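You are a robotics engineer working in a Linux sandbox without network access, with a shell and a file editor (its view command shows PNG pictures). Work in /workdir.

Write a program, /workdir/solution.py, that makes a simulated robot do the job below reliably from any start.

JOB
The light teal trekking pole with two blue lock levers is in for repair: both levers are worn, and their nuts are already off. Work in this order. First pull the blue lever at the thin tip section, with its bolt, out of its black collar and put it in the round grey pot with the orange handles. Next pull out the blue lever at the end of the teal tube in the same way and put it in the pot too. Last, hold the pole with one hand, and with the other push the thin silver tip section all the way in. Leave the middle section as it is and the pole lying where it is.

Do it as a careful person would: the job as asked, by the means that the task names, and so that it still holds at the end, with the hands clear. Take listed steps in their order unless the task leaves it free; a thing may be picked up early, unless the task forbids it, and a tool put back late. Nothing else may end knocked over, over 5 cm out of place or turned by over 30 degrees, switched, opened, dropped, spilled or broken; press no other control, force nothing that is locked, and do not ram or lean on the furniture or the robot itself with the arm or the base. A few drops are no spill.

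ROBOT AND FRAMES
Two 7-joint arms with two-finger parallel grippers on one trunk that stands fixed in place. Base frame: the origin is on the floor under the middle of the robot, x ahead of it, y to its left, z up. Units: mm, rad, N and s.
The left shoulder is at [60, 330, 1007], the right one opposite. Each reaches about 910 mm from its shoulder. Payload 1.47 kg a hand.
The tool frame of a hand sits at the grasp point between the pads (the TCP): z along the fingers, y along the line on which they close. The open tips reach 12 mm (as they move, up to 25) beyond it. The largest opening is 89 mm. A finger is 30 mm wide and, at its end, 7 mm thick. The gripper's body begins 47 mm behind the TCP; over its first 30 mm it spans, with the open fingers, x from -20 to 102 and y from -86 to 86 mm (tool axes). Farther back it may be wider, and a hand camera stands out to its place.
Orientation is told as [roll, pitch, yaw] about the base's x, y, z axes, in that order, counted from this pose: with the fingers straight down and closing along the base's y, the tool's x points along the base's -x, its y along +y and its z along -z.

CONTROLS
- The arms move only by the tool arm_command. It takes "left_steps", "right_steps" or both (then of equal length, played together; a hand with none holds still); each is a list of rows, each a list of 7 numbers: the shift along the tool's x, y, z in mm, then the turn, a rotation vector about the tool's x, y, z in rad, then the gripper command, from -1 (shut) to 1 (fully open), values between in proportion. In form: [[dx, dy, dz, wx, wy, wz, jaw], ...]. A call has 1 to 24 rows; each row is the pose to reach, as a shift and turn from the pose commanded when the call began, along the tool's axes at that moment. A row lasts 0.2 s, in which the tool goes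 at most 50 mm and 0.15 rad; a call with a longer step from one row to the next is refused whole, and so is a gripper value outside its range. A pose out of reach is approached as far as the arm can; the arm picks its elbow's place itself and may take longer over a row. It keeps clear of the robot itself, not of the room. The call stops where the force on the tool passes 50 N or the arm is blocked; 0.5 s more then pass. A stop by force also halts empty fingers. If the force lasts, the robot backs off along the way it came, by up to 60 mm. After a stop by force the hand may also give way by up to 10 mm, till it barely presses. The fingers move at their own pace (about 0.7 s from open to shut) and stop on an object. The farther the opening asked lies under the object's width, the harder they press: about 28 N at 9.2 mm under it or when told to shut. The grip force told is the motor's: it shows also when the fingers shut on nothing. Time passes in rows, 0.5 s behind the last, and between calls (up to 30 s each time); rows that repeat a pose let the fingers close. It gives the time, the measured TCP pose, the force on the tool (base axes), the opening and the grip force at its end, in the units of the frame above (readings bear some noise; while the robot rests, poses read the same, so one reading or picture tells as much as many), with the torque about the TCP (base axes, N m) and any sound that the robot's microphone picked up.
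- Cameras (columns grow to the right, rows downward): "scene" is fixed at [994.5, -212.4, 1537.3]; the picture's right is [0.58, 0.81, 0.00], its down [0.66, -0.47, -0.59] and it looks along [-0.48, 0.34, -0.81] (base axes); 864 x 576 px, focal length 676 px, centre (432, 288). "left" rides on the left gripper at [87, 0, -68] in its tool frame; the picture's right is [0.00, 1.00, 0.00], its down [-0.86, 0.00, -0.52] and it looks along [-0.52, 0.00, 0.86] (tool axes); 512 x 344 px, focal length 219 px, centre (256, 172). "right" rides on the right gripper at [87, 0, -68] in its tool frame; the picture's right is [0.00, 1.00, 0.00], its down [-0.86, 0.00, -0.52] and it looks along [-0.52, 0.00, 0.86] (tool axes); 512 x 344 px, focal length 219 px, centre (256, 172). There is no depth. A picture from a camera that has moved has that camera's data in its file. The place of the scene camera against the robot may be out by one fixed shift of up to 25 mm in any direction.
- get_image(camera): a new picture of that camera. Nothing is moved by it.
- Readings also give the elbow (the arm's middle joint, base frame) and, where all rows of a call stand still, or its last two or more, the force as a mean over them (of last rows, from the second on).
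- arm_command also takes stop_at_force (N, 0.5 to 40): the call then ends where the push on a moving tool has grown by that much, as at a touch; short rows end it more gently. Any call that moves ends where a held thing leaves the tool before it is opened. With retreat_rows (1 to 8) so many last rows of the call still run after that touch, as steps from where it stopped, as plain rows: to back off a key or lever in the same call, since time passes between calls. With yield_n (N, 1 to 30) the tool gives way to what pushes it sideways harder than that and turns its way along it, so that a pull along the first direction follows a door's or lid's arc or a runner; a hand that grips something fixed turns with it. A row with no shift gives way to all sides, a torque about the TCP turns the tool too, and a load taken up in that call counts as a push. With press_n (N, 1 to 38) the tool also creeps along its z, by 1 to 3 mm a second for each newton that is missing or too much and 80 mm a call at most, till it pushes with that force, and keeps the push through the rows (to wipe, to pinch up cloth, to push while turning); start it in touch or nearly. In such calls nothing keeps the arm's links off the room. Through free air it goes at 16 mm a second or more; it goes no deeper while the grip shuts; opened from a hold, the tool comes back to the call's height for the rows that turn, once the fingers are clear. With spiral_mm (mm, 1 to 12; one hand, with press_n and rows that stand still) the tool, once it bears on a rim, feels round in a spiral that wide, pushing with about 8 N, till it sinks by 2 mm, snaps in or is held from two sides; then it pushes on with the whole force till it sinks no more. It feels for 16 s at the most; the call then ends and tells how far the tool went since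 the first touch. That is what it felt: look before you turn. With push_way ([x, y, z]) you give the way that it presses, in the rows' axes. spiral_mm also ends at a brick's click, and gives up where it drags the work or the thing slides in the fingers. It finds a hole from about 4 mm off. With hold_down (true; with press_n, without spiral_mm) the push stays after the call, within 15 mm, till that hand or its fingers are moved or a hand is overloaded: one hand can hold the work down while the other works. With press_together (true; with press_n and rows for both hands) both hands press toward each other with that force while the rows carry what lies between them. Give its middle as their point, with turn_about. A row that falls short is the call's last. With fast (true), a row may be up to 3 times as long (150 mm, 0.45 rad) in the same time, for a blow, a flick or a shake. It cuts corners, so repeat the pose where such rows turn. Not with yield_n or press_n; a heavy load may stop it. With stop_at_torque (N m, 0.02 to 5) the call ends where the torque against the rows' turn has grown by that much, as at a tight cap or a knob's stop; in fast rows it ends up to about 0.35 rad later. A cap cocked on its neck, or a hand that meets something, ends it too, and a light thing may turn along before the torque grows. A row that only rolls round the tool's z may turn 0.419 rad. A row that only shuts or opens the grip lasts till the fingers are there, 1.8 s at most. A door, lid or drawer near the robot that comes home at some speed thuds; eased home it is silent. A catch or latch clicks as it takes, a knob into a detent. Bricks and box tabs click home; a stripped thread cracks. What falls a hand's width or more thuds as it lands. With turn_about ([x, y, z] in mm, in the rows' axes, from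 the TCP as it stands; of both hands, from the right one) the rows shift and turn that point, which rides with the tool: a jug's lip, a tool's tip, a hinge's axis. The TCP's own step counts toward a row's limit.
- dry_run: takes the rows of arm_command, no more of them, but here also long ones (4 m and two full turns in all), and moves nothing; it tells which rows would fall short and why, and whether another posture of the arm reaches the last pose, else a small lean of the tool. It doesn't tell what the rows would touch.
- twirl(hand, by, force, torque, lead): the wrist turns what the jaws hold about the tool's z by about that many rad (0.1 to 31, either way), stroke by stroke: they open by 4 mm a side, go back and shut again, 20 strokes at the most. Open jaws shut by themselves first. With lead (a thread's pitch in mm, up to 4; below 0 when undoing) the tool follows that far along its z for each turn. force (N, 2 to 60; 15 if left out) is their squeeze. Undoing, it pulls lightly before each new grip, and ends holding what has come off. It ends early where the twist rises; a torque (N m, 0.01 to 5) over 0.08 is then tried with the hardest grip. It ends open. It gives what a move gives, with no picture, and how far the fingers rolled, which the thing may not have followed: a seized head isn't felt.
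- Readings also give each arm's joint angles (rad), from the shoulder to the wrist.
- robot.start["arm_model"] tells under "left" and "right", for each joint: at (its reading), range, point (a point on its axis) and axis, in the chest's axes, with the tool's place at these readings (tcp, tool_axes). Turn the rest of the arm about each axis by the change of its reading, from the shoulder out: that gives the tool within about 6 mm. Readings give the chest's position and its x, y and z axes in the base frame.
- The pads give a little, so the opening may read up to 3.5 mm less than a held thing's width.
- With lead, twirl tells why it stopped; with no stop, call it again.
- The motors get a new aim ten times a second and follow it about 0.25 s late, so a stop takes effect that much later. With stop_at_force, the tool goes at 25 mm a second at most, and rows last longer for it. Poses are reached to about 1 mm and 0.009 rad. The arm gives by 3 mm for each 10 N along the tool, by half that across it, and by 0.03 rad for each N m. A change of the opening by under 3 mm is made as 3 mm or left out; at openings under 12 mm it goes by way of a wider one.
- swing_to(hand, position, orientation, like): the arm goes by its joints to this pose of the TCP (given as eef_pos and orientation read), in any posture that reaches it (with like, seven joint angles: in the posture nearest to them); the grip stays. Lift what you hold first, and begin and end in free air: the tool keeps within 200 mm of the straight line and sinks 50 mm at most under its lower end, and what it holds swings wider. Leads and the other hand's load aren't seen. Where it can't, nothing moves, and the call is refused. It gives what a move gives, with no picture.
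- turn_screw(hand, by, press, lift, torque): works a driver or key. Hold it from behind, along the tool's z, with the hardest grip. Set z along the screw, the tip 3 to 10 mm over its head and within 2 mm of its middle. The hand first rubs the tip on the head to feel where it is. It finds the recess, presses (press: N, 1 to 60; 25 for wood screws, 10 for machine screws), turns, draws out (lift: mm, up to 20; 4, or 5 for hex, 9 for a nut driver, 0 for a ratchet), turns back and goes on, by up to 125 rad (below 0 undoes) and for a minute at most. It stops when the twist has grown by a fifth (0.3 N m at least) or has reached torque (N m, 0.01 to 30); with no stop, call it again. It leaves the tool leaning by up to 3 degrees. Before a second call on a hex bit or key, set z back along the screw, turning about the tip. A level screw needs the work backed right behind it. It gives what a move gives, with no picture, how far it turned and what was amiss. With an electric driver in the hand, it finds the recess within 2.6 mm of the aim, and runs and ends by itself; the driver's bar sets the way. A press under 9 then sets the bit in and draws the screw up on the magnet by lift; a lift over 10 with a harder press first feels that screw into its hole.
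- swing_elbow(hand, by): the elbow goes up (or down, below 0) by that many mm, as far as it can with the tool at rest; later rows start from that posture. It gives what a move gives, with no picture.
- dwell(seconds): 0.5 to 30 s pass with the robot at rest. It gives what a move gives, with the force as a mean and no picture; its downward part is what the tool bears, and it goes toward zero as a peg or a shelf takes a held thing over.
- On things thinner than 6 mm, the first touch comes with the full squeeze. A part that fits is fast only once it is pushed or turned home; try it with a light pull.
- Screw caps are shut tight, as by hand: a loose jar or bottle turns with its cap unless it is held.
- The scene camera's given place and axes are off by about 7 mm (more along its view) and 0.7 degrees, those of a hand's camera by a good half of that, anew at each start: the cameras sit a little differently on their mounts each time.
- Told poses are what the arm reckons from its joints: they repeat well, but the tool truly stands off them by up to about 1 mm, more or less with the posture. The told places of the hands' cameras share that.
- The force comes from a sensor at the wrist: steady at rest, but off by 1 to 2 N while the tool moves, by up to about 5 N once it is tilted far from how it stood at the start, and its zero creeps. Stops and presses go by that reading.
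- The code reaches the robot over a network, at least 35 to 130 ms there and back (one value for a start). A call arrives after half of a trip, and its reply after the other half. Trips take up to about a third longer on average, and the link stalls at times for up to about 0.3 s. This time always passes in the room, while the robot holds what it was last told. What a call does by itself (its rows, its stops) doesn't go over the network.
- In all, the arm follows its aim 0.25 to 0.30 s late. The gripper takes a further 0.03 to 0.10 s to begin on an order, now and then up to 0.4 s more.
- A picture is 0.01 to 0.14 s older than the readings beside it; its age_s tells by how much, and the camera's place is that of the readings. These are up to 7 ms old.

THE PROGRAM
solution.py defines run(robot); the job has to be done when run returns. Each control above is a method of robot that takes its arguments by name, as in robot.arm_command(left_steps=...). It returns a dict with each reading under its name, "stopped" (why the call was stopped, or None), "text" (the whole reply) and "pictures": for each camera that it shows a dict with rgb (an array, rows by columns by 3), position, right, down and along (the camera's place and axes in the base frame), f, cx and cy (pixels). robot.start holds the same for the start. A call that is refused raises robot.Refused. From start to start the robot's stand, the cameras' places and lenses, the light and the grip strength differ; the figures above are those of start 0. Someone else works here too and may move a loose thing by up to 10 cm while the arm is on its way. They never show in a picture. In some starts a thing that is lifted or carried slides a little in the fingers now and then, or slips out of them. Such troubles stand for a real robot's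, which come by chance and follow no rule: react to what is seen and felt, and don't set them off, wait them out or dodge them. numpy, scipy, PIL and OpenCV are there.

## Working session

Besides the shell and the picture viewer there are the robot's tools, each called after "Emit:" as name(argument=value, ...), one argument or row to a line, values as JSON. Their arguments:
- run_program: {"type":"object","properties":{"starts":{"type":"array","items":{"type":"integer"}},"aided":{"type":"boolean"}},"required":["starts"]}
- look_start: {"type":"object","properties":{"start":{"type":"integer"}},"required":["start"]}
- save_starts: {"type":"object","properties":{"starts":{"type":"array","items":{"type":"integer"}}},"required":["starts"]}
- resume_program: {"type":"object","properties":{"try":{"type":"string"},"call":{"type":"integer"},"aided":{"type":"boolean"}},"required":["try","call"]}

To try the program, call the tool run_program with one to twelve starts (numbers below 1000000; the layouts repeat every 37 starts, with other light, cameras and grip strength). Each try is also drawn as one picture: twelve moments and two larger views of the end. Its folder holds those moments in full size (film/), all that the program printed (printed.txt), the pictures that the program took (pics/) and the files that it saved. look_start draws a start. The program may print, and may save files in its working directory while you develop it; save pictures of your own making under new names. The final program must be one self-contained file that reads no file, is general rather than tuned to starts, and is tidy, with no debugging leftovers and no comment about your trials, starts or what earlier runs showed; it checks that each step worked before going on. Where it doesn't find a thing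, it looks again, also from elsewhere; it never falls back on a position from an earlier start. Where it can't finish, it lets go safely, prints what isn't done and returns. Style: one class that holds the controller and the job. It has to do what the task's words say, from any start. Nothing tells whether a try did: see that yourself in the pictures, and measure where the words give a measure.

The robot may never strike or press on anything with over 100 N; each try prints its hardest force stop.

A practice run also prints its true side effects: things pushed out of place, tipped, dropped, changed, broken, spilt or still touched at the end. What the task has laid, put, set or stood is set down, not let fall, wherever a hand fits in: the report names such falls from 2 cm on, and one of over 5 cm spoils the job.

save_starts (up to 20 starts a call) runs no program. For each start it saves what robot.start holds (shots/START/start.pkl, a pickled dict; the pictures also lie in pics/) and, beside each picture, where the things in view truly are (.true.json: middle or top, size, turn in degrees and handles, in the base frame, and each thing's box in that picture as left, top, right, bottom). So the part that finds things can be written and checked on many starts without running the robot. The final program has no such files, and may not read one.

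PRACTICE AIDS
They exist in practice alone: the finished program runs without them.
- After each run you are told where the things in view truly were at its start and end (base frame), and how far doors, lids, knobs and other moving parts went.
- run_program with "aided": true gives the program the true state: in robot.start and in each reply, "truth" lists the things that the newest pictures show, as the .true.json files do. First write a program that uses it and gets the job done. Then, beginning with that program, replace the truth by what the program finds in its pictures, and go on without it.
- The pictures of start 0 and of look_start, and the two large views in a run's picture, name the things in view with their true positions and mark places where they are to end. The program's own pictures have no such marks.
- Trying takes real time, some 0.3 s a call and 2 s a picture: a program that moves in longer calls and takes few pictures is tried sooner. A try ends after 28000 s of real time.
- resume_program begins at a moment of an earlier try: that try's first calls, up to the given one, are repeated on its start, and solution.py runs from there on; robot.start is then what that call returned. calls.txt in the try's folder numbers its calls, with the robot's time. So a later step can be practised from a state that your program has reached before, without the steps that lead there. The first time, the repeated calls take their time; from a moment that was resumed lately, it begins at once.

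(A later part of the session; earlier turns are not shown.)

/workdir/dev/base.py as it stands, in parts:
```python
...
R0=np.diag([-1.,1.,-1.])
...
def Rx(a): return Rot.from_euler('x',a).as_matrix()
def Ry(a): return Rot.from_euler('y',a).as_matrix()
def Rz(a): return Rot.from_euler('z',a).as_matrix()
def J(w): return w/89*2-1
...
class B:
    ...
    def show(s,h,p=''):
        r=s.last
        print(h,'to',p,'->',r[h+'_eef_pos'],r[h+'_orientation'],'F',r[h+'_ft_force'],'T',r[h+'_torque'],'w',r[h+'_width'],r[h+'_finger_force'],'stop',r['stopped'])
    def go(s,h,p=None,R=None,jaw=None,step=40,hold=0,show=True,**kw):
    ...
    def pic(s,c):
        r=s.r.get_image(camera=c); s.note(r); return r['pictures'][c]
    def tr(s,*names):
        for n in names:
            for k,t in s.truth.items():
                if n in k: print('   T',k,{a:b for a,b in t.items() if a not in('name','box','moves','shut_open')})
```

View /workdir/dev/m1.png

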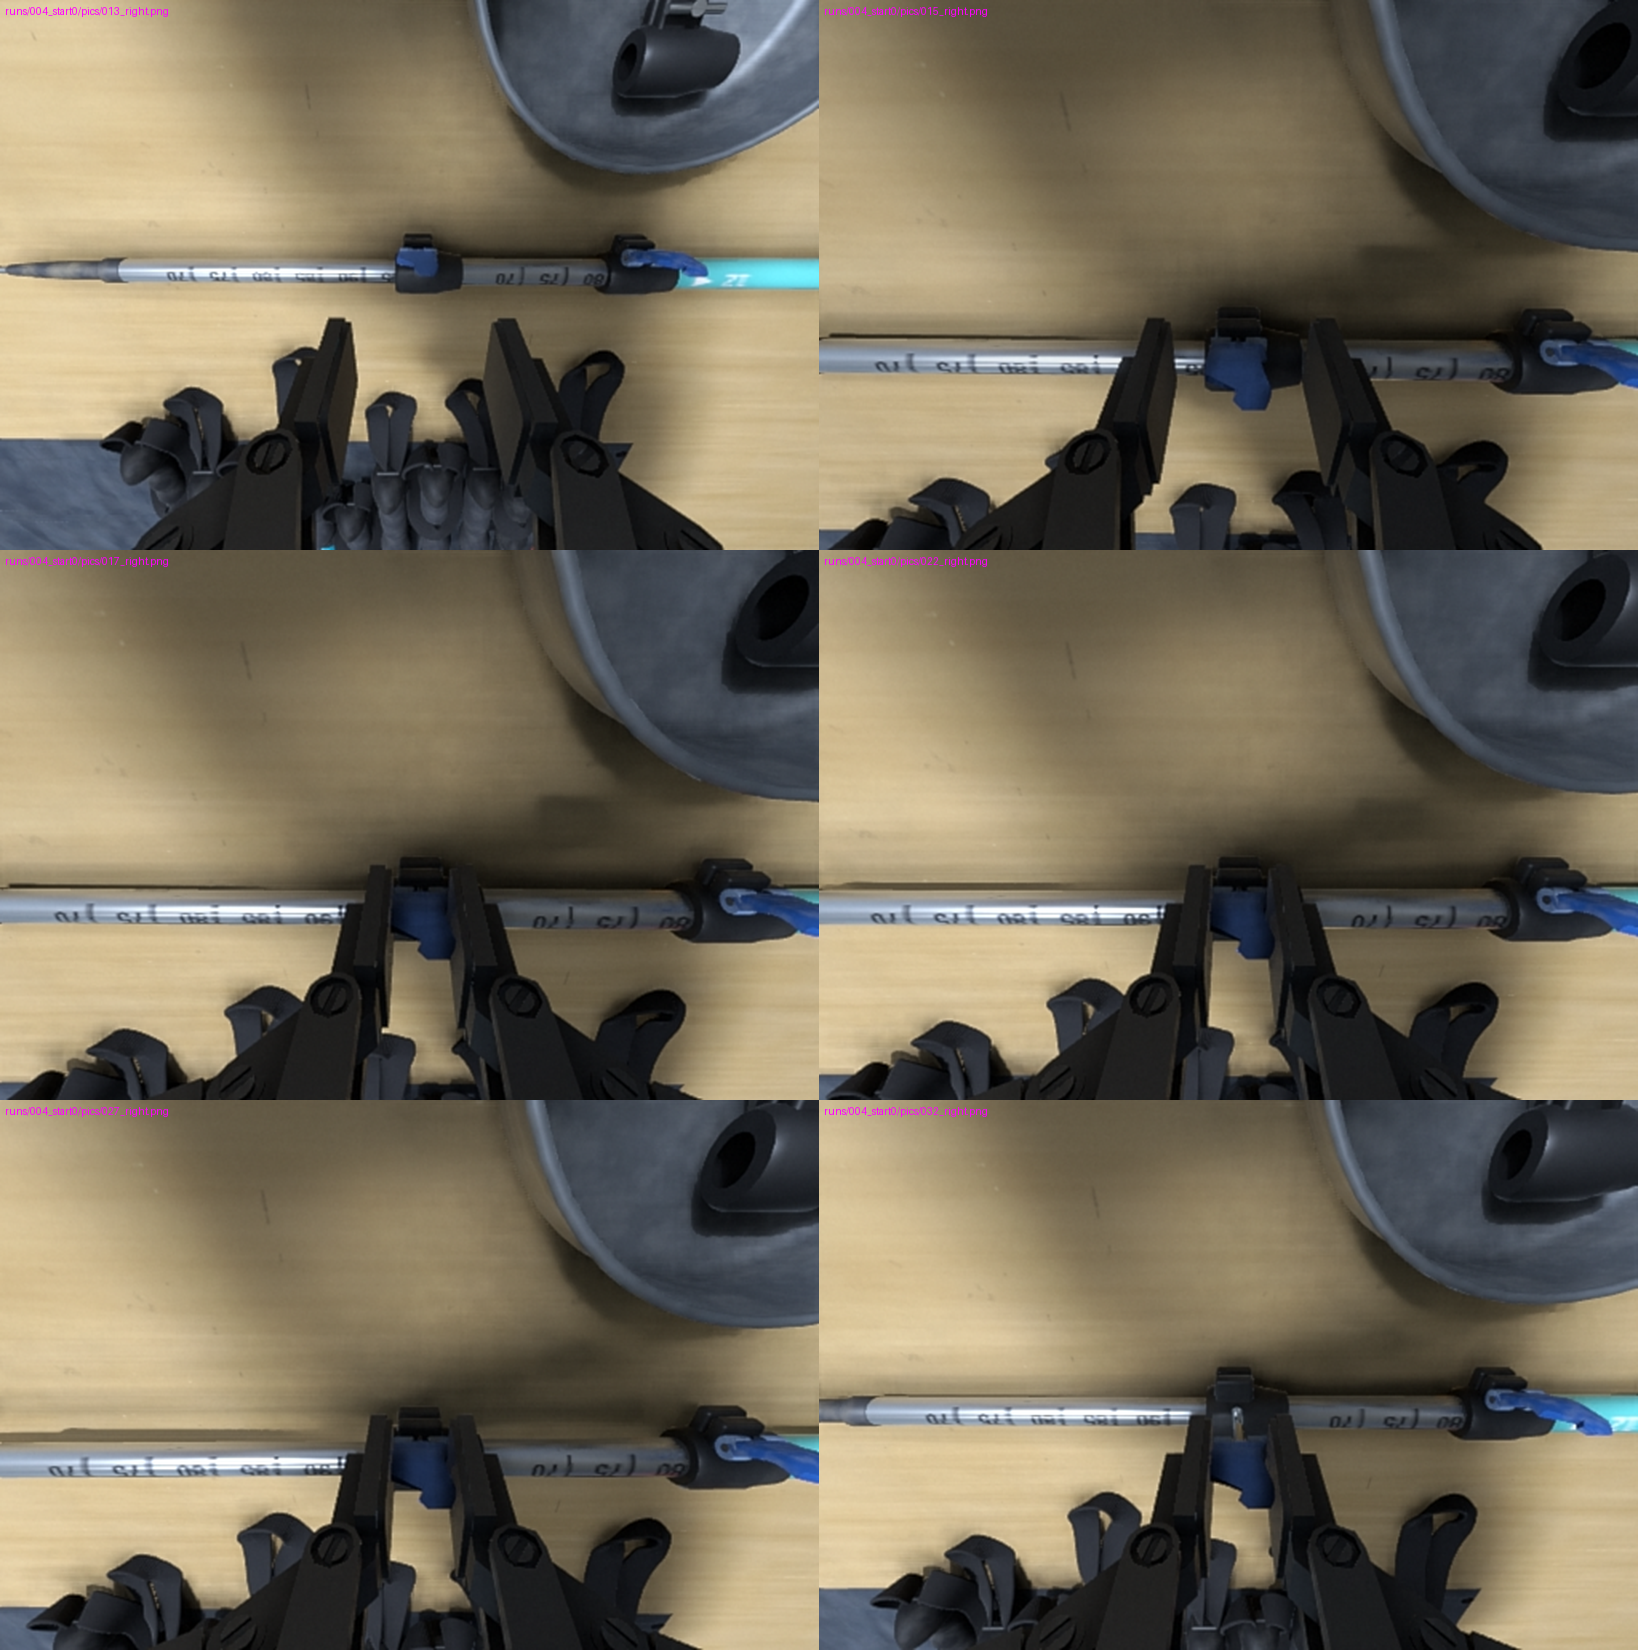

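```bash
cd /workdir; cat > dev/kin.py <<'E'
import pickle,numpy as np,sys
sys.path.insert(0,'dev')
from base import *
from scipy.optimize import least_squares
d=pickle.load(open('shots/0/start.pkl','rb'))
M=d['arm_model']
def fk(h,q):
    m=M[h]; R=np.eye(3); t=np.zeros(3); pts=[]
    for a,p,at,qq in zip(m['axis'],m['point'],m['at'],q):
        p=np.array(p); pts.append(R@p+t+[0,0,1007])
        r=Rot.from_rotvec(np.array(a)*(qq-at)).as_matrix()
        t=R@(p-r@p)+t; R=R@r
    return R@np.array(m['tcp'])+t+[0,0,1007], R@np.array(m['tool_axes']).T, pts
def ik(h,p,R,q0=None):
    m=M[h]; q0=np.array(m['at']) if q0 is None else q0
    lo,hi=np.array(m['range']).T.copy(); lo[3]=0.4; lo[6]=-9; hi[6]=9
    def f(q):
        pp,RR,pts=fk(h,q)
        return np.r_[pp-p,300*Rot.from_matrix(RR.T@R).as_rotvec(),0.05*(q-q0)]
    s=least_squares(f,q0,bounds=(lo,hi))
    pts=fk(h,s.x)[2]
    return s.x,np.linalg.norm(s.fun[:6]),np.linalg.norm(pts[4]-pts[0]),pts[3]
if __name__=='__main__':
    for name,h,ps,Rs in [
      ('upper lever','right',[(703,8,760),(653,58,760),(603,8,760),(753,58,760)],[(a,Ry(-np.radians(a))@R0) for a in(0,15,25)]),
      ('middle','left',[(720,-45,735),(670,-95,735),(620,-45,735),(770,-95,735)],[((a,b),Ry(-np.radians(b))@Rx(-np.radians(a))@Rz(np.pi/2)@R0) for a,b in((30,0),(40,0),(30,15),(40,15))]),
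      ('teal','left',[(720,180,735),(670,130,735),(620,180,735)],[((a,b),Ry(-np.radians(b))@Rx(-np.radians(a))@Rz(np.pi/2)@R0) for a,b in((0,0),(30,0),(30,15))]),
      ('tip','right',[(720,-370,735),(720,-210,735),(670,-160,735),(770,-160,735)],[(a,Ry(-np.radians(a))@R0) for a in(0,15)]),
      ]:
        for p in ps:
            for a,R in Rs:
                q,e,w,el=ik(h,np.array(p,float),R); print(name,p,a,q,'err %.1f wrist %.0f'%(e,w),el.round())
E
python3 dev/kin.py
```

```text
upper lever (703, 8, 760) 0 [ 0.48  1.39  0.    0.4  -0.    1.34 -2.66] err 1.3 wrist 649 [ 323. -192. 1007.]
upper lever (703, 8, 760) 15 [ 0.6   1.   -0.13  1.21 -0.03  0.71 -2.58] err 0.0 wrist 597 [ 291. -181. 1121.]
upper lever (703, 8, 760) 25 [ 0.69  0.94 -0.22  1.42 -0.13  0.44 -2.44] err 0.0 wrist 568 [ 274. -170. 1139.]
upper lever (653, 58, 760) 0 [ 0.61  1.15 -0.07  0.85  0.07  1.14 -2.59] err 0.0 wrist 633 [ 299. -168. 1078.]
upper lever (653, 58, 760) 15 [ 0.72  0.94 -0.15  1.32 -0.05  0.68 -2.46] err 0.0 wrist 582 [ 267. -160. 1137.]
upper lever (653, 58, 760) 25 [ 0.83  0.9  -0.26  1.49 -0.17  0.43 -2.3 ] err 0.0 wrist 555 [ 247. -148. 1150.]
upper lever (603, 8, 760) 0 [ 0.62  0.83 -0.08  1.44  0.08  0.88 -2.63] err 0.0 wrist 564 [ 267. -188. 1166.]
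upper lever (603, 8, 760) 15 [ 0.74  0.72 -0.17  1.72 -0.08  0.49 -2.46] err 0.0 wrist 513 [ 238. -181. 1193.]
upper lever (603, 8, 760) 25 [ 0.9   0.71 -0.33  1.86 -0.2   0.26 -2.28] err 0.0 wrist 486 [ 217. -162. 1196.]
upper lever (753, 58, 760) 0 [ 0.51  1.41  0.    0.4  -0.    1.22 -2.63] err 54.1 wrist 649 [ 320. -185. 1003.]
upper lever (753, 58, 760) 15 [ 0.57  1.44 -0.14  0.4  -0.    1.06 -2.57] err 13.6 wrist 649 [ 314. -175.  994.]
upper lever (753, 58, 760) 25 [ 0.64  1.26 -0.19  0.8  -0.09  0.73 -2.47] err 0.0 wrist 636 [ 302. -162. 1047.]
middle (720, -45, 735) (30, 0) [ 0.39  1.28  0.01  0.78  0.59  0.95 -1.49] err 0.0 wrist 637 [ 333.  216. 1040.]
middle (720, -45, 735) (40, 0) [ 0.32  1.26  0.09  0.88  0.75  0.89 -1.68] err 0.0 wrist 630 [ 338.  232. 1047.]
middle (720, -45, 735) (30, 15) [ 0.46  1.09  0.    1.19  0.77  0.52 -1.79] err 0.0 wrist 599 [ 314.  203. 1096.]
middle (720, -45, 735) (40, 15) [ 0.35  1.11  0.12  1.2   0.96  0.55 -2.05] err 0.0 wrist 599 [ 326.  225. 1091.]
middle (670, -95, 735) (30, 0) [ 0.52  1.14 -0.02  1.06  0.69  0.8  -1.51] err 0.0 wrist 614 [ 311.  188. 1083.]
middle (670, -95, 735) (40, 0) [ 0.43  1.12  0.08  1.13  0.87  0.75 -1.73] err 0.0 wrist 606 [ 319.  206. 1087.]
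middle (670, -95, 735) (30, 15) [ 0.58  1.02  0.    1.33  0.83  0.41 -1.77] err 0.0 wrist 580 [ 292.  179. 1116.]
middle (670, -95, 735) (40, 15) [ 0.45  1.03  0.14  1.34  1.07  0.43 -2.09] err 0.0 wrist 579 [ 307.  202. 1113.]
middle (620, -45, 735) (30, 0) [ 0.53  0.89 -0.05  1.5   0.86  0.67 -1.74] err 0.0 wrist 554 [ 286.  200. 1151.]
middle (620, -45, 735) (40, 0) [ 0.44  0.89  0.03  1.53  1.08  0.69 -1.98] err 0.0 wrist 549 [ 296.  219. 1150.]
middle (620, -45, 735) (30, 15) [ 0.55  0.82  0.04  1.67  1.09  0.32 -2.07] err 0.0 wrist 523 [ 273.  198. 1168.]
middle (620, -45, 735) (40, 15) [ 0.49  0.84  0.04  1.65  1.42  0.46 -2.42] err 0.0 wrist 527 [ 282.  209. 1165.]
middle (770, -95, 735) (30, 0) [ 0.34  1.53  0.49  0.4   0.    0.96 -1.26] err 42.5 wrist 649 [330. 209. 973.]
middle (770, -95, 735) (40, 0) [ 0.28  1.58  0.68  0.4   0.    0.92 -1.36] err 35.0 wrist 649 [332. 218. 963.]
middle (770, -95, 735) (30, 15) [ 0.38  1.55  0.42  0.4   0.    0.77 -1.34] err 8.4 wrist 649 [324. 200. 964.]
middle (770, -95, 735) (40, 15) [ 0.31  1.6   0.65  0.4   0.    0.74 -1.51] err 4.8 wrist 649 [328. 210. 955.]
teal (720, 180, 735) (0, 0) [ 0.42  1.04 -0.32  1.16  0.33  0.98 -1.51] err 0.0 wrist 602 [ 321.  232. 1111.]
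teal (720, 180, 735) (30, 0) [ 0.14  1.01 -0.09  1.24  0.74  0.98 -1.93] err 0.0 wrist 593 [ 334.  297. 1117.]
teal (720, 180, 735) (30, 15) [ 0.17  0.88 -0.06  1.52  0.98  0.65 -2.29] err 0.0 wrist 550 [ 317.  290. 1152.]
teal (670, 130, 735) (0, 0) [ 0.57  0.92 -0.35  1.41  0.36  0.88 -1.45] err 0.0 wrist 568 [ 291.  203. 1146.]
teal (670, 130, 735) (30, 0) [ 0.27  0.87 -0.11  1.51  0.85  0.85 -1.98] err 0.0 wrist 551 [ 310.  268. 1157.]
teal (670, 130, 735) (30, 15) [ 0.29  0.78 -0.06  1.72  1.13  0.54 -2.35] err 0.0 wrist 513 [ 293.  263. 1180.]
teal (620, 180, 735) (0, 0) [ 0.61  0.74 -0.39  1.75  0.4   0.73 -1.56] err 0.0 wrist 507 [ 263.  212. 1190.]
teal (620, 180, 735) (30, 0) [ 0.26  0.72 -0.17  1.78  0.94  0.82 -2.15] err 0.0 wrist 502 [ 286.  278. 1193.]
teal (620, 180, 735) (30, 15) [ 0.31  0.64 -0.15  1.95  1.29  0.58 -2.57] err 0.0 wrist 466 [ 270.  271. 1210.]
tip (720, -370, 735) 0 [ 0.01  0.95 -0.1   1.29  0.1   0.9  -3.26] err 0.0 wrist 586 [ 329. -333. 1134.]
tip (720, -370, 735) 15 [-0.05  0.81 -0.01  1.65  0.06  0.42 -3.25] err 0.0 wrist 527 [ 308. -343. 1171.]
tip (720, -210, 735) 0 [ 0.24  0.99 -0.09  1.22  0.09  0.93 -3.01] err 0.0 wrist 596 [ 327. -271. 1123.]
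tip (720, -210, 735) 15 [ 0.25  0.84 -0.08  1.59  0.01  0.45 -2.94] err 0.0 wrist 537 [ 306. -270. 1164.]
tip (670, -160, 735) 0 [ 0.34  0.85 -0.09  1.47  0.09  0.82 -2.92] err 0.0 wrist 558 [ 302. -249. 1160.]
tip (670, -160, 735) 15 [ 0.38  0.74 -0.1   1.78 -0.02  0.37 -2.81] err 0.0 wrist 501 [ 282. -247. 1188.]
tip (770, -160, 735) 0 [ 0.23  1.43  0.    0.4  -0.    1.3  -2.91] err 4.5 wrist 649 [ 349. -261.  995.]
tip (770, -160, 735) 15 [ 0.31  1.04 -0.09  1.21  0.01  0.64 -2.88] err 0.0 wrist 597 [ 328. -250. 1109.]
```

```bash
cd /workdir; cat dev/base.py > solution.py; cat >> solution.py <<'E'
D=np.radians
def run(robot):
    b=B(robot)
    def look(c='scene'):
        b.pic(c)
    T=b.truth
    def lev(w):
        k='pole twelve worn %s lever handle'%w
        if k in T: return np.array(T[k]['pivot'])
        return np.array(T['pole twelve worn %s lever handle'%('lower' if w=='upper' else 'upper')]['pivot'])+[0,121 if w=='upper' else -121,0]
    RL=Rx(-D(30))@Rz(np.pi/2)@R0
    UL=lev('upper')
    hold=np.array([UL[0]+17,UL[1]+175,740])
    b.go('left',hold+[0,0,120],RL,jaw=J(50),hold=2); b.pic('left')
    RR=Ry(-D(15))@R0
    b.go('right',lev('lower')+[-10,40,130],RR,jaw=J(45),hold=2); b.pic('right'); b.tr('camping','number')
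    UL=lev('upper')
    hold=np.array([UL[0]+17,UL[1]+175,740])
    b.go('left',hold+[0,0,30],hold=2); b.pic('left')
    r=b.go('left',hold-[0,0,15],stop_at_force=3,step=2)
    z=r['left_eef_pos'][2]
    b.go('left',[hold[0],hold[1],z+2.5],hold=1)
    b.go('left',jaw=-1,hold=3); b.pic('left')
    for w,off in(('lower',[22,-32]),('upper',[-8,0])):
        L=lev(w)
        b.go('right',L+[-10,0,90],RR,jaw=J(45),hold=2); b.pic('right')
        L=lev(w); b.tr(w+' lever','camping','number')
        b.go('right',L+[-10,0,27],step=15,hold=2); b.pic('right')
        b.go('right',jaw=-1,hold=3)
        for z in (2,4,7,12,30):
            b.go('right',L+[-10,0,27+z],step=2,hold=2); b.show('left')
        b.go('right',L+[-10,0,90],hold=1); b.pic('right'); b.tr(w+' l','camping','number')
        P=np.array(T['camping pot']['centre']); P[2]=0
        RP=Ry(D(20))@R0
        b.go('right',P+[*off,820],RP,hold=2); b.pic('right');b.tr(w+' l','camping')
        P=np.array(T['camping pot']['centre']); P[2]=0
        b.go('right',P+[*off,775],hold=1)
        b.go('right',P+[*off,735],stop_at_force=2,step=2); b.pic('right');b.tr(w+' l')
        b.go('right',jaw=J(30),hold=3); b.pic('right');b.tr(w+' l')
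        b.go('right',P+[*off,830],hold=1); b.pic('right')
    b.go('left',jaw=J(50),hold=3)
    b.go('left',hold+[0,0,80])
    b.pic('scene'); b.tr('section','number')
    tip=np.array(T['pole twelve lower section']['handles'][0])
    RT=Rx(D(30))@Rz(-np.pi/2)@R0
    b.go('right',[600,-200,860],R0)
    b.go('right',tip+[0,-10,110],RT,jaw=J(40),hold=2); b.pic('right')
    mid=np.array([tip[0],tip[1]+277,0])
    RM=Ry(-D(10))@RL
    b.go('left',mid+[-4,0,830],RM,jaw=J(40),hold=2); b.pic('left')
    b.go('left',mid+[-4,0,770],hold=2); b.pic('left')
    r=b.go('left',mid+[-4,0,725],stop_at_force=3,step=2)
    b.go('left',mid+[-4,0,r['left_eef_pos'][2]+2.5],hold=1)
    b.go('left',jaw=-1,hold=3); b.pic('left')
    g=tip+[0,-12,0]; g[2]=0
    b.go('right',g+[0,0,770],hold=2); b.pic('right')
    r=b.go('right',g+[0,0,725],stop_at_force=3,step=2)
    g[2]=r['right_eef_pos'][2]+3
    b.go('right',g,hold=1)
    b.go('right',jaw=-1,hold=3); b.pic('right')
    for y in (3,6,20,50,100,130,140,145,148,150,152,154):
        b.go('right',g+[0,y,0],step=5,hold=2); b.show('left')
        if y in(100,154): b.pic('right'); b.tr('section','number')
    b.pic('scene'); b.pic('left')
    b.go('right',jaw=J(40),hold=3); b.go('left',jaw=J(40),hold=3)
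    b.go('right',b.cmd['right'][0]+[0,-30,100]); b.go('left',b.cmd['left'][0]+[0,30,100])
    b.pic('right'); b.pic('left')
E
```

```text
(no output)
```

Emit:
run_program(
  starts=[2],
  aided=true,
)

```text
start 2: the program ran to its end; ended at 118 s after 94 calls; force stops 0; side effects: none; picture: runs/005_start2/film.png
truly, at the start (base frame, mm): pole twelve middle section middle [720.0, 65.0, 722.0], slid to 80.0 (shut 0.0, open 340.0); camping pot middle [575.0, -19.0, 730.0], turned -90.0 degrees; number twelve trekking pole middle [717.0, 247.0, 729.0], turned -90.0 degrees; pole twelve lower section middle [720.0, -110.0, 721.0], slid to 150.0 (shut 0.0, open 330.0); outer pot handle middle [528.0, 47.0, 732.0], turned to 0.0 degrees (shut 0.0, open 115.0); inner pot handle middle [518.0, 29.0, 732.0], turned to 0.0 degrees (shut 0.0, open 115.0); cam pad middle [572.0, 22.0, 714.0], turned -48.0 degrees; spare thumb nut middle [548.0, -1.0, 714.0], turned -68.0 degrees; pole twelve upper thumb nut middle [535.0, -15.0, 714.0], turned -90.0 degrees; bare lock bolt middle [597.0, -12.0, 732.0], turned -90.0 degrees; white spare lever handle middle [561.0, -58.0, 722.0], turned to 110.0 degrees (shut 0.0, open 110.0); pole twelve lower thumb nut middle [545.0, -40.0, 714.0], turned -90.0 degrees; white spare lever middle [565.0, -45.0, 722.0], turned -79.0 degrees; lock collar middle [609.0, -6.0, 725.0], turned -90.0 degrees; pole twelve worn upper lever handle middle [699.0, 7.0, 742.0], turned to 110.0 degrees (shut 0.0, open 110.0); pole twelve worn lower lever handle middle [699.0, -114.0, 741.0], turned to 110.0 degrees (shut 0.0, open 110.0)
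truly, at the end (base frame, mm): pole twelve middle section middle [721.0, 65.0, 722.0], slid to 79.6 (shut 0.0, open 340.0); worn lower lock lever middle [604.0, -42.0, 718.0], turned -94.0 degrees; camping pot middle [575.0, -19.0, 730.0], turned -90.0 degrees; number twelve trekking pole middle [719.0, 247.0, 729.0], turned -90.0 degrees; worn upper lock lever middle [561.0, -7.0, 718.0], turned -67.0 degrees; pole twelve lower section middle [721.0, 40.0, 722.0], slid to 0.0 (shut 0.0, open 330.0); lock collar middle [614.0, -6.0, 725.0], turned -87.0 degrees; bare lock bolt middle [602.0, -13.0, 732.0], turned -87.0 degrees; pole twelve worn lower lever handle middle [617.0, -43.0, 717.0], turned to 110.0 degrees (shut 0.0, open 110.0); wrist strap middle [837.0, -205.0, 715.0]; wrist strap middle [843.0, 21.0, 715.0]; pole twelve worn upper lever handle middle [573.0, -3.0, 717.0], turned to 110.0 degrees (shut 0.0, open 110.0); cam pad middle [572.0, 22.0, 714.0], turned -48.0 degrees; white spare lever middle [565.0, -45.0, 722.0], turned -79.0 degrees; white spare lever handle middle [561.0, -58.0, 722.0], turned to 110.0 degrees (shut 0.0, open 110.0); wrist strap middle [864.0, -62.0, 716.0]
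truly, parts that move: pole twelve middle section slides from 0 (shut) to 340 (open) mm: 80 at the start, 79.5 to 80 on the way, 79.6 at the end; pole twelve lower section slides from 0 (shut) to 330 (open) mm: 150 at the start, -0 to 150 on the way, 0 at the end; outer pot handle turns from 0 (shut) to 115 (open) degrees: 0 at the start, 0 to 0 on the way, 0 at the end; inner pot handle turns from 0 (shut) to 115 (open) degrees: 0 at the start, 0 to 0 on the way, 0 at the end; white spare lever handle turns from 0 (shut) to 110 (open) degrees: 110 at the start, 110 to 110 on the way, 110 at the end; pole twelve worn upper lever handle turns from 0 (shut) to 110 (open) degrees: 110 at the start, 109.9 to 110 on the way, 110 at the end; pole twelve worn lower lever handle turns from 0 (shut) to 110 (open) degrees: 110 at the start, 110 to 110 on the way, 110 at the end; tool drawer slides from 0 (shut) to 300 (open) mm: 0 at the start, 0 to 0 on the way, 0 at the end
0.8 27.9 stop None
left to  -> [715.6, -40.9, 743.5] [-0.195, 0.515, 1.477] F [-0.1, 2.7, 0.5] T [0.0, 0.04, 0.07] w 15.9 28.4 stop None
right to [ 719.  -187.   738.1] -> [719.0, -188.4, 738.8] [0.007, 0.522, -1.562] F [-1.4, -3.2, 1.7] T [-0.05, -0.08, 0.13] w 10.8 27.7 stop None
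left to  -> [715.6, -40.9, 743.5] [-0.195, 0.515, 1.477] F [0.0, 2.7, 0.4] T [0.03, 0.05, 0.09] w 15.9 28.1 stop None
right to [ 719.  -184.   738.1] -> [718.7, -185.8, 739.0] [0.009, 0.522, -1.562] F [-0.1, -3.1, 1.3] T [-0.07, -0.12, 0.13] w 10.8 27.8 stop None
left to  -> [715.6, -40.9, 743.5] [-0.195, 0.515, 1.477] F [-0.2, 2.7, 0.5] T [0.02, 0.02, 0.07] w 15.9 28.1 stop None
right to [ 719.  -182.   738.1] -> [718.9, -183.9, 739.1] [0.009, 0.522, -1.562] F [0.2, -3.4, 1.2] T [-0.02, -0.1, 0.15] w 10.8 27.7 stop None
left to  -> [715.6, -40.9, 743.5] [-0.195, 0.515, 1.477] F [-0.2, 2.7, 0.5] T [0.05, 0.03, 0.08] w 15.9 27.9 stop None
right to [ 719.  -180.   738.1] -> [718.9, -182.0, 739.3] [0.009, 0.522, -1.562] F [0.2, -3.4, 1.3] T [-0.02, -0.11, 0.14] w 10.8 27.9 stop None
left to  -> [715.6, -40.9, 743.5] [-0.195, 0.515, 1.477] F [-0.2, 2.7, 0.4] T [0.03, 0.03, 0.1] w 15.9 27.3 stop None
right to [ 719.  -178.   738.1] -> [718.9, -180.9, 739.1] [0.007, 0.522, -1.562] F [-0.6, -4.1, 1.6] T [-0.04, -0.12, 0.15] w 10.8 28.4 stop None
left to  -> [715.6, -40.9, 743.5] [-0.195, 0.515, 1.477] F [-0.1, 2.6, 0.4] T [0.0, 0.02, 0.07] w 15.9 27.5 stop None
   # taken
   T pole twelve middle section {'centre': [719.0, 66.0, 722.0], 'handles': [[719.0, -94.0, 722.0]], 'axis': [0.0, -1.0, 0.0], 'now': 79.6}
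   T pole twelve lower section {'centre': [719.0, 41.0, 722.0], 'handles': [[719.0, -169.0, 721.0]], 'axis': [0.0, -1.0, 0.0], 'now': -0.0}
   T number twelve trekking pole {'centre': [716.0, 249.0, 729.0], 'size': [504.0, 39.0, 44.0], 'yaw': -90.0, 'tilt': 7, 'foot_top_z': [703.0, 754.0]}
   # taken
   # taken
right to [ 719.  -178.   738.1] -> [718.7, -181.1, 739.1] [0.009, 0.52, -1.56] F [0.2, -0.2, 0.2] T [0.01, 0.01, 0.01] w 39.9 0.1 stop None
left to [715.  -43.  742.7] -> [715.3, -42.5, 743.6] [-0.199, 0.515, 1.473] F [-0.5, -0.1, 0.0] T [0.01, -0.07, 0.05] w 39.3 0.1 stop None
right to [ 719.  -208.   838.1] -> [718.2, -208.3, 838.7] [0.005, 0.524, -1.567] F [0.0, -0.1, 0.1] T [0.01, 0.01, 0.0] w 39.9 0.1 stop None
left to [715.  -13.  842.7] -> [715.1, -12.2, 843.5] [-0.199, 0.515, 1.473] F [-0.4, 0.1, 0.4] T [0.01, -0.05, 0.03] w 39.6 0.1 stop None
   # taken
   # taken
```

```bash
cd /workdir; grep -v '# taken' runs/005_start2/printed.txt | sed 's/stop None//; s/stop stopped.*/STOP/' | grep -v '# stopped' | cut -c1-190 | head -112; ls runs/005_start2/pics/*.png | xargs -n1 basename | tr '\n' ' '
```

```text
left to [720. 183. 860.] -> [720.2, 183.1, 859.6] [-0.004, 0.525, 1.569] F [0.0, -0.1, 0.2] T [0.04, 0.0, -0.01] w 50.1 0.0 
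right to [693. -73. 864.] -> [693.1, -72.9, 863.8] [-0.002, -0.264, 0.002] F [-0.2, -0.3, -0.1] T [0.05, -0.03, 0.01] w 45.3 0.1 
   T camping pot {'centre': [575.0, -19.0, 730.0], 'size': [156.0, 153.0, 44.0], 'yaw': -90.0, 'tilt': 0, 'foot_top_z': [708.0, 752.0]}
   T number twelve trekking pole {'centre': [717.0, 247.0, 729.0], 'size': [504.0, 39.0, 44.0], 'yaw': -90.0, 'tilt': 0, 'foot_top_z': [706.0, 752.0]}
left to [720. 183. 770.] -> [719.9, 182.5, 770.0] [-0.003, 0.523, 1.569] F [0.0, -0.1, 0.0] T [0.01, -0.01, 0.01] w 50.1 0.2 
left to [720. 183. 725.] -> [720.2, 183.4, 735.5] [-0.003, 0.523, 1.569] F [-0.4, -0.1, 0.9] T [0.04, 0.0, 0.01] w 50.1 0.1 STOP
left to [720. 183. 738.] -> [720.1, 183.2, 737.6] [-0.003, 0.523, 1.569] F [-0.1, -0.2, 0.2] T [0.04, -0.01, 0.01] w 50.1 0.0 
left to [720. 183. 738.] -> [720.0, 183.3, 737.8] [-0.003, 0.523, 1.569] F [-0.3, 0.3, 0.1] T [0.02, -0.02, -0.01] w 18.0 28.1 
right to [ 693. -113.  824.] -> [693.1, -113.5, 823.6] [-0.002, -0.264, 0.002] F [-0.2, -0.2, -0.1] T [0.03, -0.03, 0.01] w 45.3 0.1 
   T pole twelve worn lower lever handle {'centre': [699.0, -114.0, 741.0], 'handles': [[693.0, -111.0, 763.0]], 'axis': [0.0, -1.0, 0.0], 'pivot': [703.0, -113.0, 734.0], 'now': 110.0}
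   T camping pot {'centre': [575.0, -19.0, 730.0], 'size': [156.0, 153.0, 44.0], 'yaw': -90.0, 'tilt': 0, 'foot_top_z': [708.0, 752.0]}
   T number twelve trekking pole {'centre': [717.0, 247.0, 729.0], 'size': [504.0, 39.0, 44.0], 'yaw': -90.0, 'tilt': 0, 'foot_top_z': [706.0, 752.0]}
right to [ 693. -113.  761.] -> [692.7, -113.5, 760.7] [0.0, -0.264, 0.002] F [-0.5, -0.3, 0.3] T [0.05, -0.06, 0.01] w 45.3 0.1 
right to [ 693. -113.  761.] -> [692.8, -113.5, 760.9] [0.002, -0.264, 0.004] F [-0.4, -0.8, 0.4] T [0.11, -0.03, 0.07] w 19.2 27.8 
   # heard: pop
right to [ 693. -113.  763.] -> [692.9, -113.4, 762.9] [0.0, -0.264, 0.002] F [-0.2, -0.4, -0.2] T [0.07, -0.03, 0.02] w 18.9 28.2 
left to  -> [719.9, 183.1, 737.8] [-0.004, 0.524, 1.567] F [-1.0, 0.3, 0.3] T [0.04, -0.02, -0.06] w 18.0 27.2 
right to [ 693. -113.  765.] -> [692.9, -113.2, 764.8] [0.0, -0.264, 0.002] F [0.0, -0.2, -0.1] T [0.03, 0.0, 0.01] w 18.9 27.7 
left to  -> [719.9, 183.1, 737.8] [-0.004, 0.524, 1.567] F [-1.1, 0.3, 0.2] T [0.04, -0.01, -0.04] w 18.0 27.9 
right to [ 693. -113.  768.] -> [693.7, -113.1, 768.1] [0.0, -0.265, 0.002] F [0.0, -0.4, -0.1] T [0.06, 0.0, 0.02] w 18.9 27.1 
left to  -> [719.9, 183.0, 737.8] [-0.004, 0.524, 1.567] F [-1.0, 0.3, 0.3] T [0.06, 0.0, -0.03] w 18.0 27.7 
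right to [ 693. -113.  773.] -> [693.6, -113.0, 772.4] [0.0, -0.264, 0.002] F [-0.2, -0.2, -0.3] T [0.03, -0.04, 0.01] w 18.9 28.1 
left to  -> [719.9, 183.0, 737.8] [-0.004, 0.524, 1.567] F [-0.9, 0.2, 0.2] T [0.06, 0.0, -0.05] w 18.0 27.6 
right to [ 693. -113.  791.] -> [693.4, -113.6, 790.9] [0.0, -0.265, 0.002] F [0.1, -0.4, -0.3] T [0.06, -0.01, 0.03] w 18.9 27.6 
left to  -> [719.9, 183.0, 737.8] [-0.004, 0.524, 1.567] F [-0.9, 0.4, 0.2] T [0.01, -0.01, -0.03] w 18.0 28.0 
right to [ 693. -113.  824.] -> [693.2, -113.4, 823.6] [0.0, -0.264, 0.002] F [-0.2, -0.4, -0.1] T [0.06, -0.03, 0.01] w 18.9 27.5 
   T pole twelve worn lower lever handle {'centre': [699.0, -113.0, 804.0], 'handles': [[694.0, -111.0, 826.0]], 'axis': [-0.01, -1.0, 0.0], 'pivot': [703.0, -113.0, 797.0], 'now': 110.0}
   T worn lower lock lever {'centre': [703.0, -113.0, 791.0], 'size': [20.0, 4.0, 14.0], 'yaw': -90.0, 'tilt': 0, 'foot_top_z': [784.0, 799.0]}
   T camping pot {'centre': [575.0, -19.0, 730.0], 'size': [156.0, 153.0, 44.0], 'yaw': -90.0, 'tilt': 0, 'foot_top_z': [708.0, 752.0]}
   T number twelve trekking pole {'centre': [717.0, 247.0, 729.0], 'size': [504.0, 39.0, 44.0], 'yaw': -90.0, 'tilt': 0, 'foot_top_z': [706.0, 752.0]}
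right to [597. -51. 820.] -> [597.3, -51.4, 819.2] [-0.003, 0.346, 0.002] F [0.5, -0.5, -0.3] T [0.07, 0.08, -0.02] w 18.9 28.3 
   T pole twelve worn lower lever handle {'centre': [590.0, -51.0, 800.0], 'handles': [[598.0, -48.0, 821.0]], 'axis': [0.0, -1.0, 0.01], 'pivot': [589.0, -51.0, 791.0], 'now': 110.0}
   T worn lower lock lever {'centre': [586.0, -51.0, 787.0], 'size': [20.0, 4.0, 14.0], 'yaw': -90.0, 'tilt': 35, 'foot_top_z': [780.0, 794.0]}
   T camping pot {'centre': [575.0, -19.0, 730.0], 'size': [156.0, 153.0, 44.0], 'yaw': -90.0, 'tilt': 0, 'foot_top_z': [708.0, 752.0]}
right to [597. -51. 775.] -> [597.2, -51.2, 774.6] [-0.003, 0.346, 0.002] F [0.3, 0.0, -0.2] T [0.0, 0.05, 0.0] w 18.9 28.0 
right to [597. -51. 735.] -> [597.4, -51.6, 757.3] [-0.003, 0.346, 0.002] F [0.5, 0.0, 0.0] T [-0.03, 0.09, 0.0] w 18.9 28.0 STOP
   T pole twelve worn lower lever handle {'centre': [591.0, -51.0, 738.0], 'handles': [[599.0, -48.0, 759.0]], 'axis': [0.0, -1.0, 0.01], 'pivot': [589.0, -51.0, 729.0], 'now': 110.0}
   T worn lower lock lever {'centre': [586.0, -51.0, 725.0], 'size': [20.0, 4.0, 14.0], 'yaw': -90.0, 'tilt': 35, 'foot_top_z': [718.0, 732.0]}
right to [597.4 -51.6 757.3] -> [597.4, -51.6, 757.4] [-0.003, 0.346, 0.002] F [0.5, 0.0, -0.2] T [-0.02, 0.08, 0.0] w 30.0 0.1 
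   T pole twelve worn lower lever handle {'centre': [617.0, -43.0, 717.0], 'handles': [[640.0, -42.0, 715.0]], 'axis': [-0.07, -1.0, 0.0], 'pivot': [608.0, -42.0, 716.0], 'now': 110.0}
   T worn lower lock lever {'centre': [604.0, -42.0, 718.0], 'size': [20.0, 4.0, 14.0], 'yaw': -94.0, 'tilt': 110, 'foot_top_z': [713.0, 722.0]}
right to [597. -51. 830.] -> [597.1, -50.8, 830.1] [-0.004, 0.344, 0.002] F [0.3, -0.1, -0.1] T [0.01, 0.04, -0.01] w 30.0 0.1 
right to [693.   8. 824.] -> [693.3, 7.4, 824.0] [-0.002, -0.263, 0.0] F [-0.1, -0.2, 0.0] T [0.03, -0.02, 0.02] w 44.7 0.1 
   T pole twelve worn upper lever handle {'centre': [699.0, 7.0, 742.0], 'handles': [[693.0, 10.0, 764.0]], 'axis': [0.0, -1.0, 0.0], 'pivot': [703.0, 8.0, 734.0], 'now': 110.0}
   T camping pot {'centre': [575.0, -19.0, 730.0], 'size': [156.0, 153.0, 44.0], 'yaw': -90.0, 'tilt': 0, 'foot_top_z': [708.0, 752.0]}
   T number twelve trekking pole {'centre': [717.0, 247.0, 729.0], 'size': [504.0, 39.0, 44.0], 'yaw': -90.0, 'tilt': 0, 'foot_top_z': [706.0, 752.0]}
right to [693.   8. 761.] -> [693.2, 7.5, 760.9] [-0.002, -0.262, 0.0] F [0.0, 0.0, 0.0] T [0.0, -0.01, 0.01] w 44.7 0.0 
right to [693.   8. 761.] -> [693.2, 7.3, 761.2] [0.002, -0.263, 0.002] F [-0.1, -1.0, 0.0] T [0.1, -0.01, 0.09] w 19.2 28.0 
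   # heard: pop
right to [693.   8. 763.] -> [693.2, 8.6, 763.4] [-0.002, -0.263, 0.0] F [-0.2, -0.8, -0.2] T [0.02, -0.03, 0.01] w 18.9 27.9 
left to  -> [720.0, 183.4, 737.8] [-0.004, 0.524, 1.567] F [-0.9, 1.1, 0.2] T [0.05, -0.03, -0.05] w 18.0 27.8 
right to [693.   8. 765.] -> [693.2, 7.4, 765.1] [-0.002, -0.262, 0.0] F [0.0, -0.4, -0.2] T [0.06, -0.02, 0.01] w 18.9 27.6 
left to  -> [720.0, 182.9, 737.8] [-0.004, 0.524, 1.567] F [-0.6, 0.4, 0.3] T [0.07, -0.04, -0.03] w 18.0 28.0 
right to [693.   8. 768.] -> [693.3, 7.5, 768.0] [-0.002, -0.263, 0.0] F [0.0, -0.5, -0.1] T [0.07, -0.01, 0.02] w 18.9 27.7 
left to  -> [720.0, 182.9, 737.8] [-0.004, 0.524, 1.567] F [-0.6, 0.1, 0.2] T [0.04, -0.02, -0.03] w 18.0 28.1 
right to [693.   8. 773.] -> [693.2, 8.4, 773.0] [-0.002, -0.263, 0.0] F [-0.2, -0.2, -0.3] T [0.04, -0.03, 0.01] w 18.9 28.4 
left to  -> [720.0, 182.9, 737.8] [-0.004, 0.524, 1.567] F [-0.6, -0.1, 0.3] T [0.03, -0.04, -0.03] w 18.0 28.4 
right to [693.   8. 791.] -> [693.0, 7.8, 791.3] [-0.002, -0.263, 0.0] F [-0.2, -0.1, -0.1] T [0.02, -0.03, 0.01] w 18.9 27.7 
left to  -> [720.0, 182.9, 737.8] [-0.004, 0.524, 1.567] F [-0.6, -0.1, 0.3] T [0.03, -0.04, -0.04] w 18.0 27.7 
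right to [693.   8. 824.] -> [693.4, 7.9, 824.8] [-0.002, -0.263, 0.0] F [-0.3, -0.3, -0.2] T [0.05, -0.05, 0.02] w 18.9 28.1 
   T pole twelve worn upper lever handle {'centre': [699.0, 8.0, 805.0], 'handles': [[694.0, 11.0, 828.0]], 'axis': [-0.01, -1.0, 0.01], 'pivot': [703.0, 8.0, 798.0], 'now': 109.9}
   T worn upper lock lever {'centre': [703.0, 8.0, 793.0], 'size': [20.0, 4.0, 14.0], 'yaw': -91.0, 'tilt': 0, 'foot_top_z': [785.0, 800.0]}
   T camping pot {'centre': [575.0, -19.0, 730.0], 'size': [156.0, 153.0, 44.0], 'yaw': -90.0, 'tilt': 0, 'foot_top_z': [708.0, 752.0]}
   T number twelve trekking pole {'centre': [717.0, 247.0, 729.0], 'size': [504.0, 39.0, 44.0], 'yaw': -90.0, 'tilt': 0, 'foot_top_z': [706.0, 752.0]}
right to [567. -19. 820.] -> [566.8, -19.1, 820.5] [0.002, 0.351, -0.002] F [0.6, 0.0, -0.4] T [0.01, 0.09, 0.0] w 18.9 28.0 
   T pole twelve worn upper lever handle {'centre': [560.0, -19.0, 801.0], 'handles': [[568.0, -16.0, 823.0]], 'axis': [-0.01, -1.0, 0.01], 'pivot': [559.0, -19.0, 793.0], 'now': 109.9}
   T worn upper lock lever {'centre': [556.0, -19.0, 789.0], 'size': [20.0, 4.0, 14.0], 'yaw': -90.0, 'tilt': 35, 'foot_top_z': [781.0, 796.0]}
   T camping pot {'centre': [575.0, -19.0, 730.0], 'size': [156.0, 153.0, 44.0], 'yaw': -90.0, 'tilt': 0, 'foot_top_z': [708.0, 752.0]}
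right to [567. -19. 775.] -> [566.8, -19.0, 774.3] [0.002, 0.351, -0.002] F [0.3, 0.0, -0.6] T [-0.01, 0.06, 0.0] w 18.9 28.0 
right to [567. -19. 735.] -> [567.4, -19.0, 757.0] [0.002, 0.351, -0.002] F [0.6, -0.1, 0.0] T [0.01, 0.06, -0.01] w 18.9 27.7 STOP
   T pole twelve worn upper lever handle {'centre': [560.0, -18.0, 738.0], 'handles': [[568.0, -16.0, 759.0]], 'axis': [-0.01, -1.0, 0.01], 'pivot': [559.0, -18.0, 729.0], 'now': 110.0}
   T worn upper lock lever {'centre': [556.0, -18.0, 725.0], 'size': [20.0, 4.0, 14.0], 'yaw': -90.0, 'tilt': 35, 'foot_top_z': [718.0, 732.0]}
right to [567.4 -19.  757. ] -> [567.4, -19.0, 757.0] [0.002, 0.351, -0.002] F [0.3, -0.1, -0.3] T [0.01, 0.05, -0.01] w 30.0 0.1 
   T pole twelve worn upper lever handle {'centre': [573.0, -3.0, 717.0], 'handles': [[593.0, 9.0, 715.0]], 'axis': [0.38, -0.92, 0.0], 'pivot': [565.0, -6.0, 716.0], 'now': 110.0}
   T worn upper lock lever {'centre': [561.0, -7.0, 718.0], 'size': [20.0, 4.0, 14.0], 'yaw': -67.0, 'tilt': 110, 'foot_top_z': [713.0, 722.0]}
right to [567. -19. 830.] -> [566.4, -18.8, 830.6] [0.002, 0.349, -0.002] F [0.6, -0.1, -0.4] T [0.02, 0.1, -0.03] w 30.0 0.0 
left to [720. 183. 738.] -> [720.0, 182.9, 737.8] [-0.004, 0.524, 1.567] F [-0.5, -0.2, 0.1] T [0.03, -0.07, 0.03] w 49.5 0.1 
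left to [720. 183. 820.] -> [719.9, 182.9, 819.4] [-0.003, 0.522, 1.567] F [-0.4, 0.0, 0.0] T [0.01, -0.05, 0.03] w 49.5 0.0 
   T pole twelve middle section {'centre': [719.0, 65.0, 722.0], 'handles': [[719.0, -95.0, 721.0]], 'axis': [0.0, -1.0, 0.0], 'now': 79.6}
   T pole twelve lower section {'centre': [719.0, -110.0, 721.0], 'handles': [[719.0, -320.0, 720.0]], 'axis': [0.0, -1.0, 0.0], 'now': 150.0}
   T number twelve trekking pole {'centre': [717.0, 247.0, 729.0], 'size': [504.0, 39.0, 44.0], 'yaw': -90.0, 'tilt': 0, 'foot_top_z': [706.0, 752.0]}
right to [ 600. -200.  860.] -> [598.8, -199.5, 860.4] [0.003, 0.002, 0.002] F [0.0, 0.2, -0.1] T [-0.02, 0.01, 0.02] w 30.0 0.0 
right to [ 719. -330.  830.] -> [718.4, -330.2, 830.4] [0.004, 0.525, -1.567] F [-0.1, -0.2, 0.5] T [-0.01, -0.02, 0.0] w 39.9 0.0 
left to [715. -43. 830.] -> [714.5, -43.2, 829.7] [-0.199, 0.516, 1.473] F [-0.3, -0.2, 0.0] T [0.02, -0.04, 0.02] w 39.6 0.1 
left to [715. -43. 770.] -> [714.8, -43.0, 769.8] [-0.199, 0.516, 1.473] F [-0.5, -0.1, 0.1] T [0.01, -0.07, 0.04] w 39.6 0.1 
left to [715. -43. 725.] -> [714.5, -43.6, 740.2] [-0.199, 0.516, 1.473] F [-0.4, 0.1, 0.5] T [0.0, -0.04, 0.02] w 39.6 0.1 STOP
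left to [715.  -43.  742.7] -> [715.3, -42.2, 742.3] [-0.199, 0.516, 1.473] F [-0.5, -0.1, -0.1] T [0.01, -0.07, 0.04] w 39.6 0.1 
left to [715.  -43.  742.7] -> [715.0, -42.2, 743.5] [-0.199, 0.516, 1.473] F [-0.8, -0.3, 0.4] T [-0.02, -0.04, 0.08] w 15.9 27.3 
right to [ 719. -332.  770.] -> [718.6, -331.7, 770.3] [0.004, 0.525, -1.567] F [-0.1, -0.2, 0.3] T [0.02, -0.03, -0.01] w 39.9 0.1 
right to [ 719. -332.  725.] -> [719.0, -332.0, 735.1] [0.002, 0.525, -1.567] F [0.2, -0.3, 0.6] T [0.01, 0.05, 0.03] w 39.9 0.2 STOP
right to [ 719.  -332.   738.1] -> [718.9, -332.0, 738.5] [0.004, 0.525, -1.567] F [0.1, -0.3, 0.2] T [0.02, 0.0, 0.0] w 39.9 0.1 
right to [ 719.  -332.   738.1] -> [718.9, -332.0, 738.5] [0.005, 0.525, -1.562] F [-0.1, -0.4, 0.2] T [0.02, -0.08, 0.12] w 10.8 28.6 
right to [ 719.  -329.   738.1] -> [718.2, -331.0, 738.2] [0.005, 0.522, -1.564] F [0.2, -3.1, -0.1] T [0.04, -0.09, 0.13] w 10.8 27.7 
left to  -> [715.4, -41.1, 743.5] [-0.196, 0.517, 1.474] F [-0.8, 2.3, 0.8] T [0.02, 0.02, 0.04] w 15.9 27.9 
right to [ 719.  -326.   738.1] -> [718.4, -328.0, 738.2] [0.005, 0.522, -1.564] F [0.0, -3.2, -0.2] T [0.0, -0.1, 0.14] w 10.8 27.7 
left to  -> [715.4, -41.1, 743.5] [-0.196, 0.517, 1.474] F [-0.5, 2.5, 0.6] T [0.01, 0.03, 0.04] w 15.9 27.8 
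right to [ 719.  -312.   738.1] -> [718.4, -313.4, 738.6] [0.005, 0.522, -1.564] F [-0.3, -3.2, 0.1] T [-0.05, -0.1, 0.13] w 10.8 27.9 
left to  -> [715.5, -41.1, 743.6] [-0.195, 0.515, 1.475] F [-0.3, 2.6, 0.6] T [0.03, 0.02, 0.04] w 15.9 28.4 
right to [ 719.  -282.   738.1] -> [718.7, -284.1, 738.5] [0.005, 0.522, -1.564] F [-0.4, -3.1, 0.2] T [-0.07, -0.08, 0.15] w 10.8 27.8 
left to  -> [715.6, -41.0, 743.5] [-0.195, 0.515, 1.477] F [-0.1, 2.4, 0.6] T [0.07, 0.04, 0.09] w 15.9 28.0 
right to [ 719.  -232.   738.1] -> [718.5, -233.8, 738.7] [0.007, 0.522, -1.564] F [-1.6, -3.2, 1.6] T [-0.06, -0.12, 0.1] w 10.8 28.1 
left to  -> [715.5, -40.9, 743.5] [-0.195, 0.515, 1.477] F [-0.2, 2.6, 0.6] T [0.04, 0.07, 0.07] w 15.9 27.7 
   T pole twelve middle section {'centre': [719.0, 66.0, 722.0], 'handles': [[719.0, -94.0, 722.0]], 'axis': [0.0, -1.0, 0.0], 'now': 79.6}
   T pole twelve lower section {'centre': [719.0, -12.0, 722.0], 'handles': [[719.0, -222.0, 721.0]], 'axis': [0.0, -1.0, 0.0], 'now': 53.2}
   T number twelve trekking pole {'centre': [716.0, 248.0, 729.0], 'size': [504.0, 39.0, 44.0], 'yaw': -90.0, 'tilt': 7, 'foot_top_z': [703.0, 754.0]}
right to [ 719.  -202.   738.1] -> [718.9, -204.2, 738.9] [0.007, 0.522, -1.564] F [-0.7, -3.2, 1.4] T [-0.07, -0.08, 0.15] w 10.8 28.3 
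left to  -> [715.6, -40.9, 743.5] [-0.195, 0.515, 1.477] F [-0.2, 2.6, 0.4] T [0.03, 0.03, 0.09] w 15.9 27.4 
right to [ 719.  -192.   738.1] -> [718.8, -193.9, 739.0] [0.007, 0.522, -1.564] F [-0.5, -3.2, 1.2] T [-0.02, -0.04, 0.14] w 10.8 27.9 
left to  -> [715.6, -40.9, 743.5] [-0.195, 0.515, 1.477] F [-0.1, 2.7, 0.5] T [0.0, 0.04, 0.07] w 15.9 28.4 
right to [ 719.  -187.   738.1] -> [719.0, -188.4, 738.8] [0.007, 0.522, -1.562] F [-1.4, -3.2, 1.7] T [-0.05, -0.08, 0.13] w 10.8 27.7 
left to  -> [715.6, -40.9, 743.5] [-0.195, 0.515, 1.477] F [0.0, 2.7, 0.4] T [0.03, 0.05, 0.09] w 15.9 28.1 
right to [ 719.  -184.   738.1] -> [718.7, -185.8, 739.0] [0.009, 0.522, -1.562] F [-0.1, -3.1, 1.3] T [-0.07, -0.12, 0.13] w 10.8 27.8 
000_left.png 000_right.png 000_scene.png 002_left.png 005_right.png 007_left.png 012_left.png 014_right.png 017_right.png 027_right.png 029_right.png 033_right.png 035_right.png 037_right.png 040_right.png 042_right.png 052_right.png 054_right.png 058_right.png 060_right.png 062_right.png 066_scene.png 070_right.png 072_left.png 074_left.png 079_left.png 081_right.png 086_right.png 094_right.png 103_right.png 104_scene.png 105_left.png 111_right.png 112_left.png 
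```

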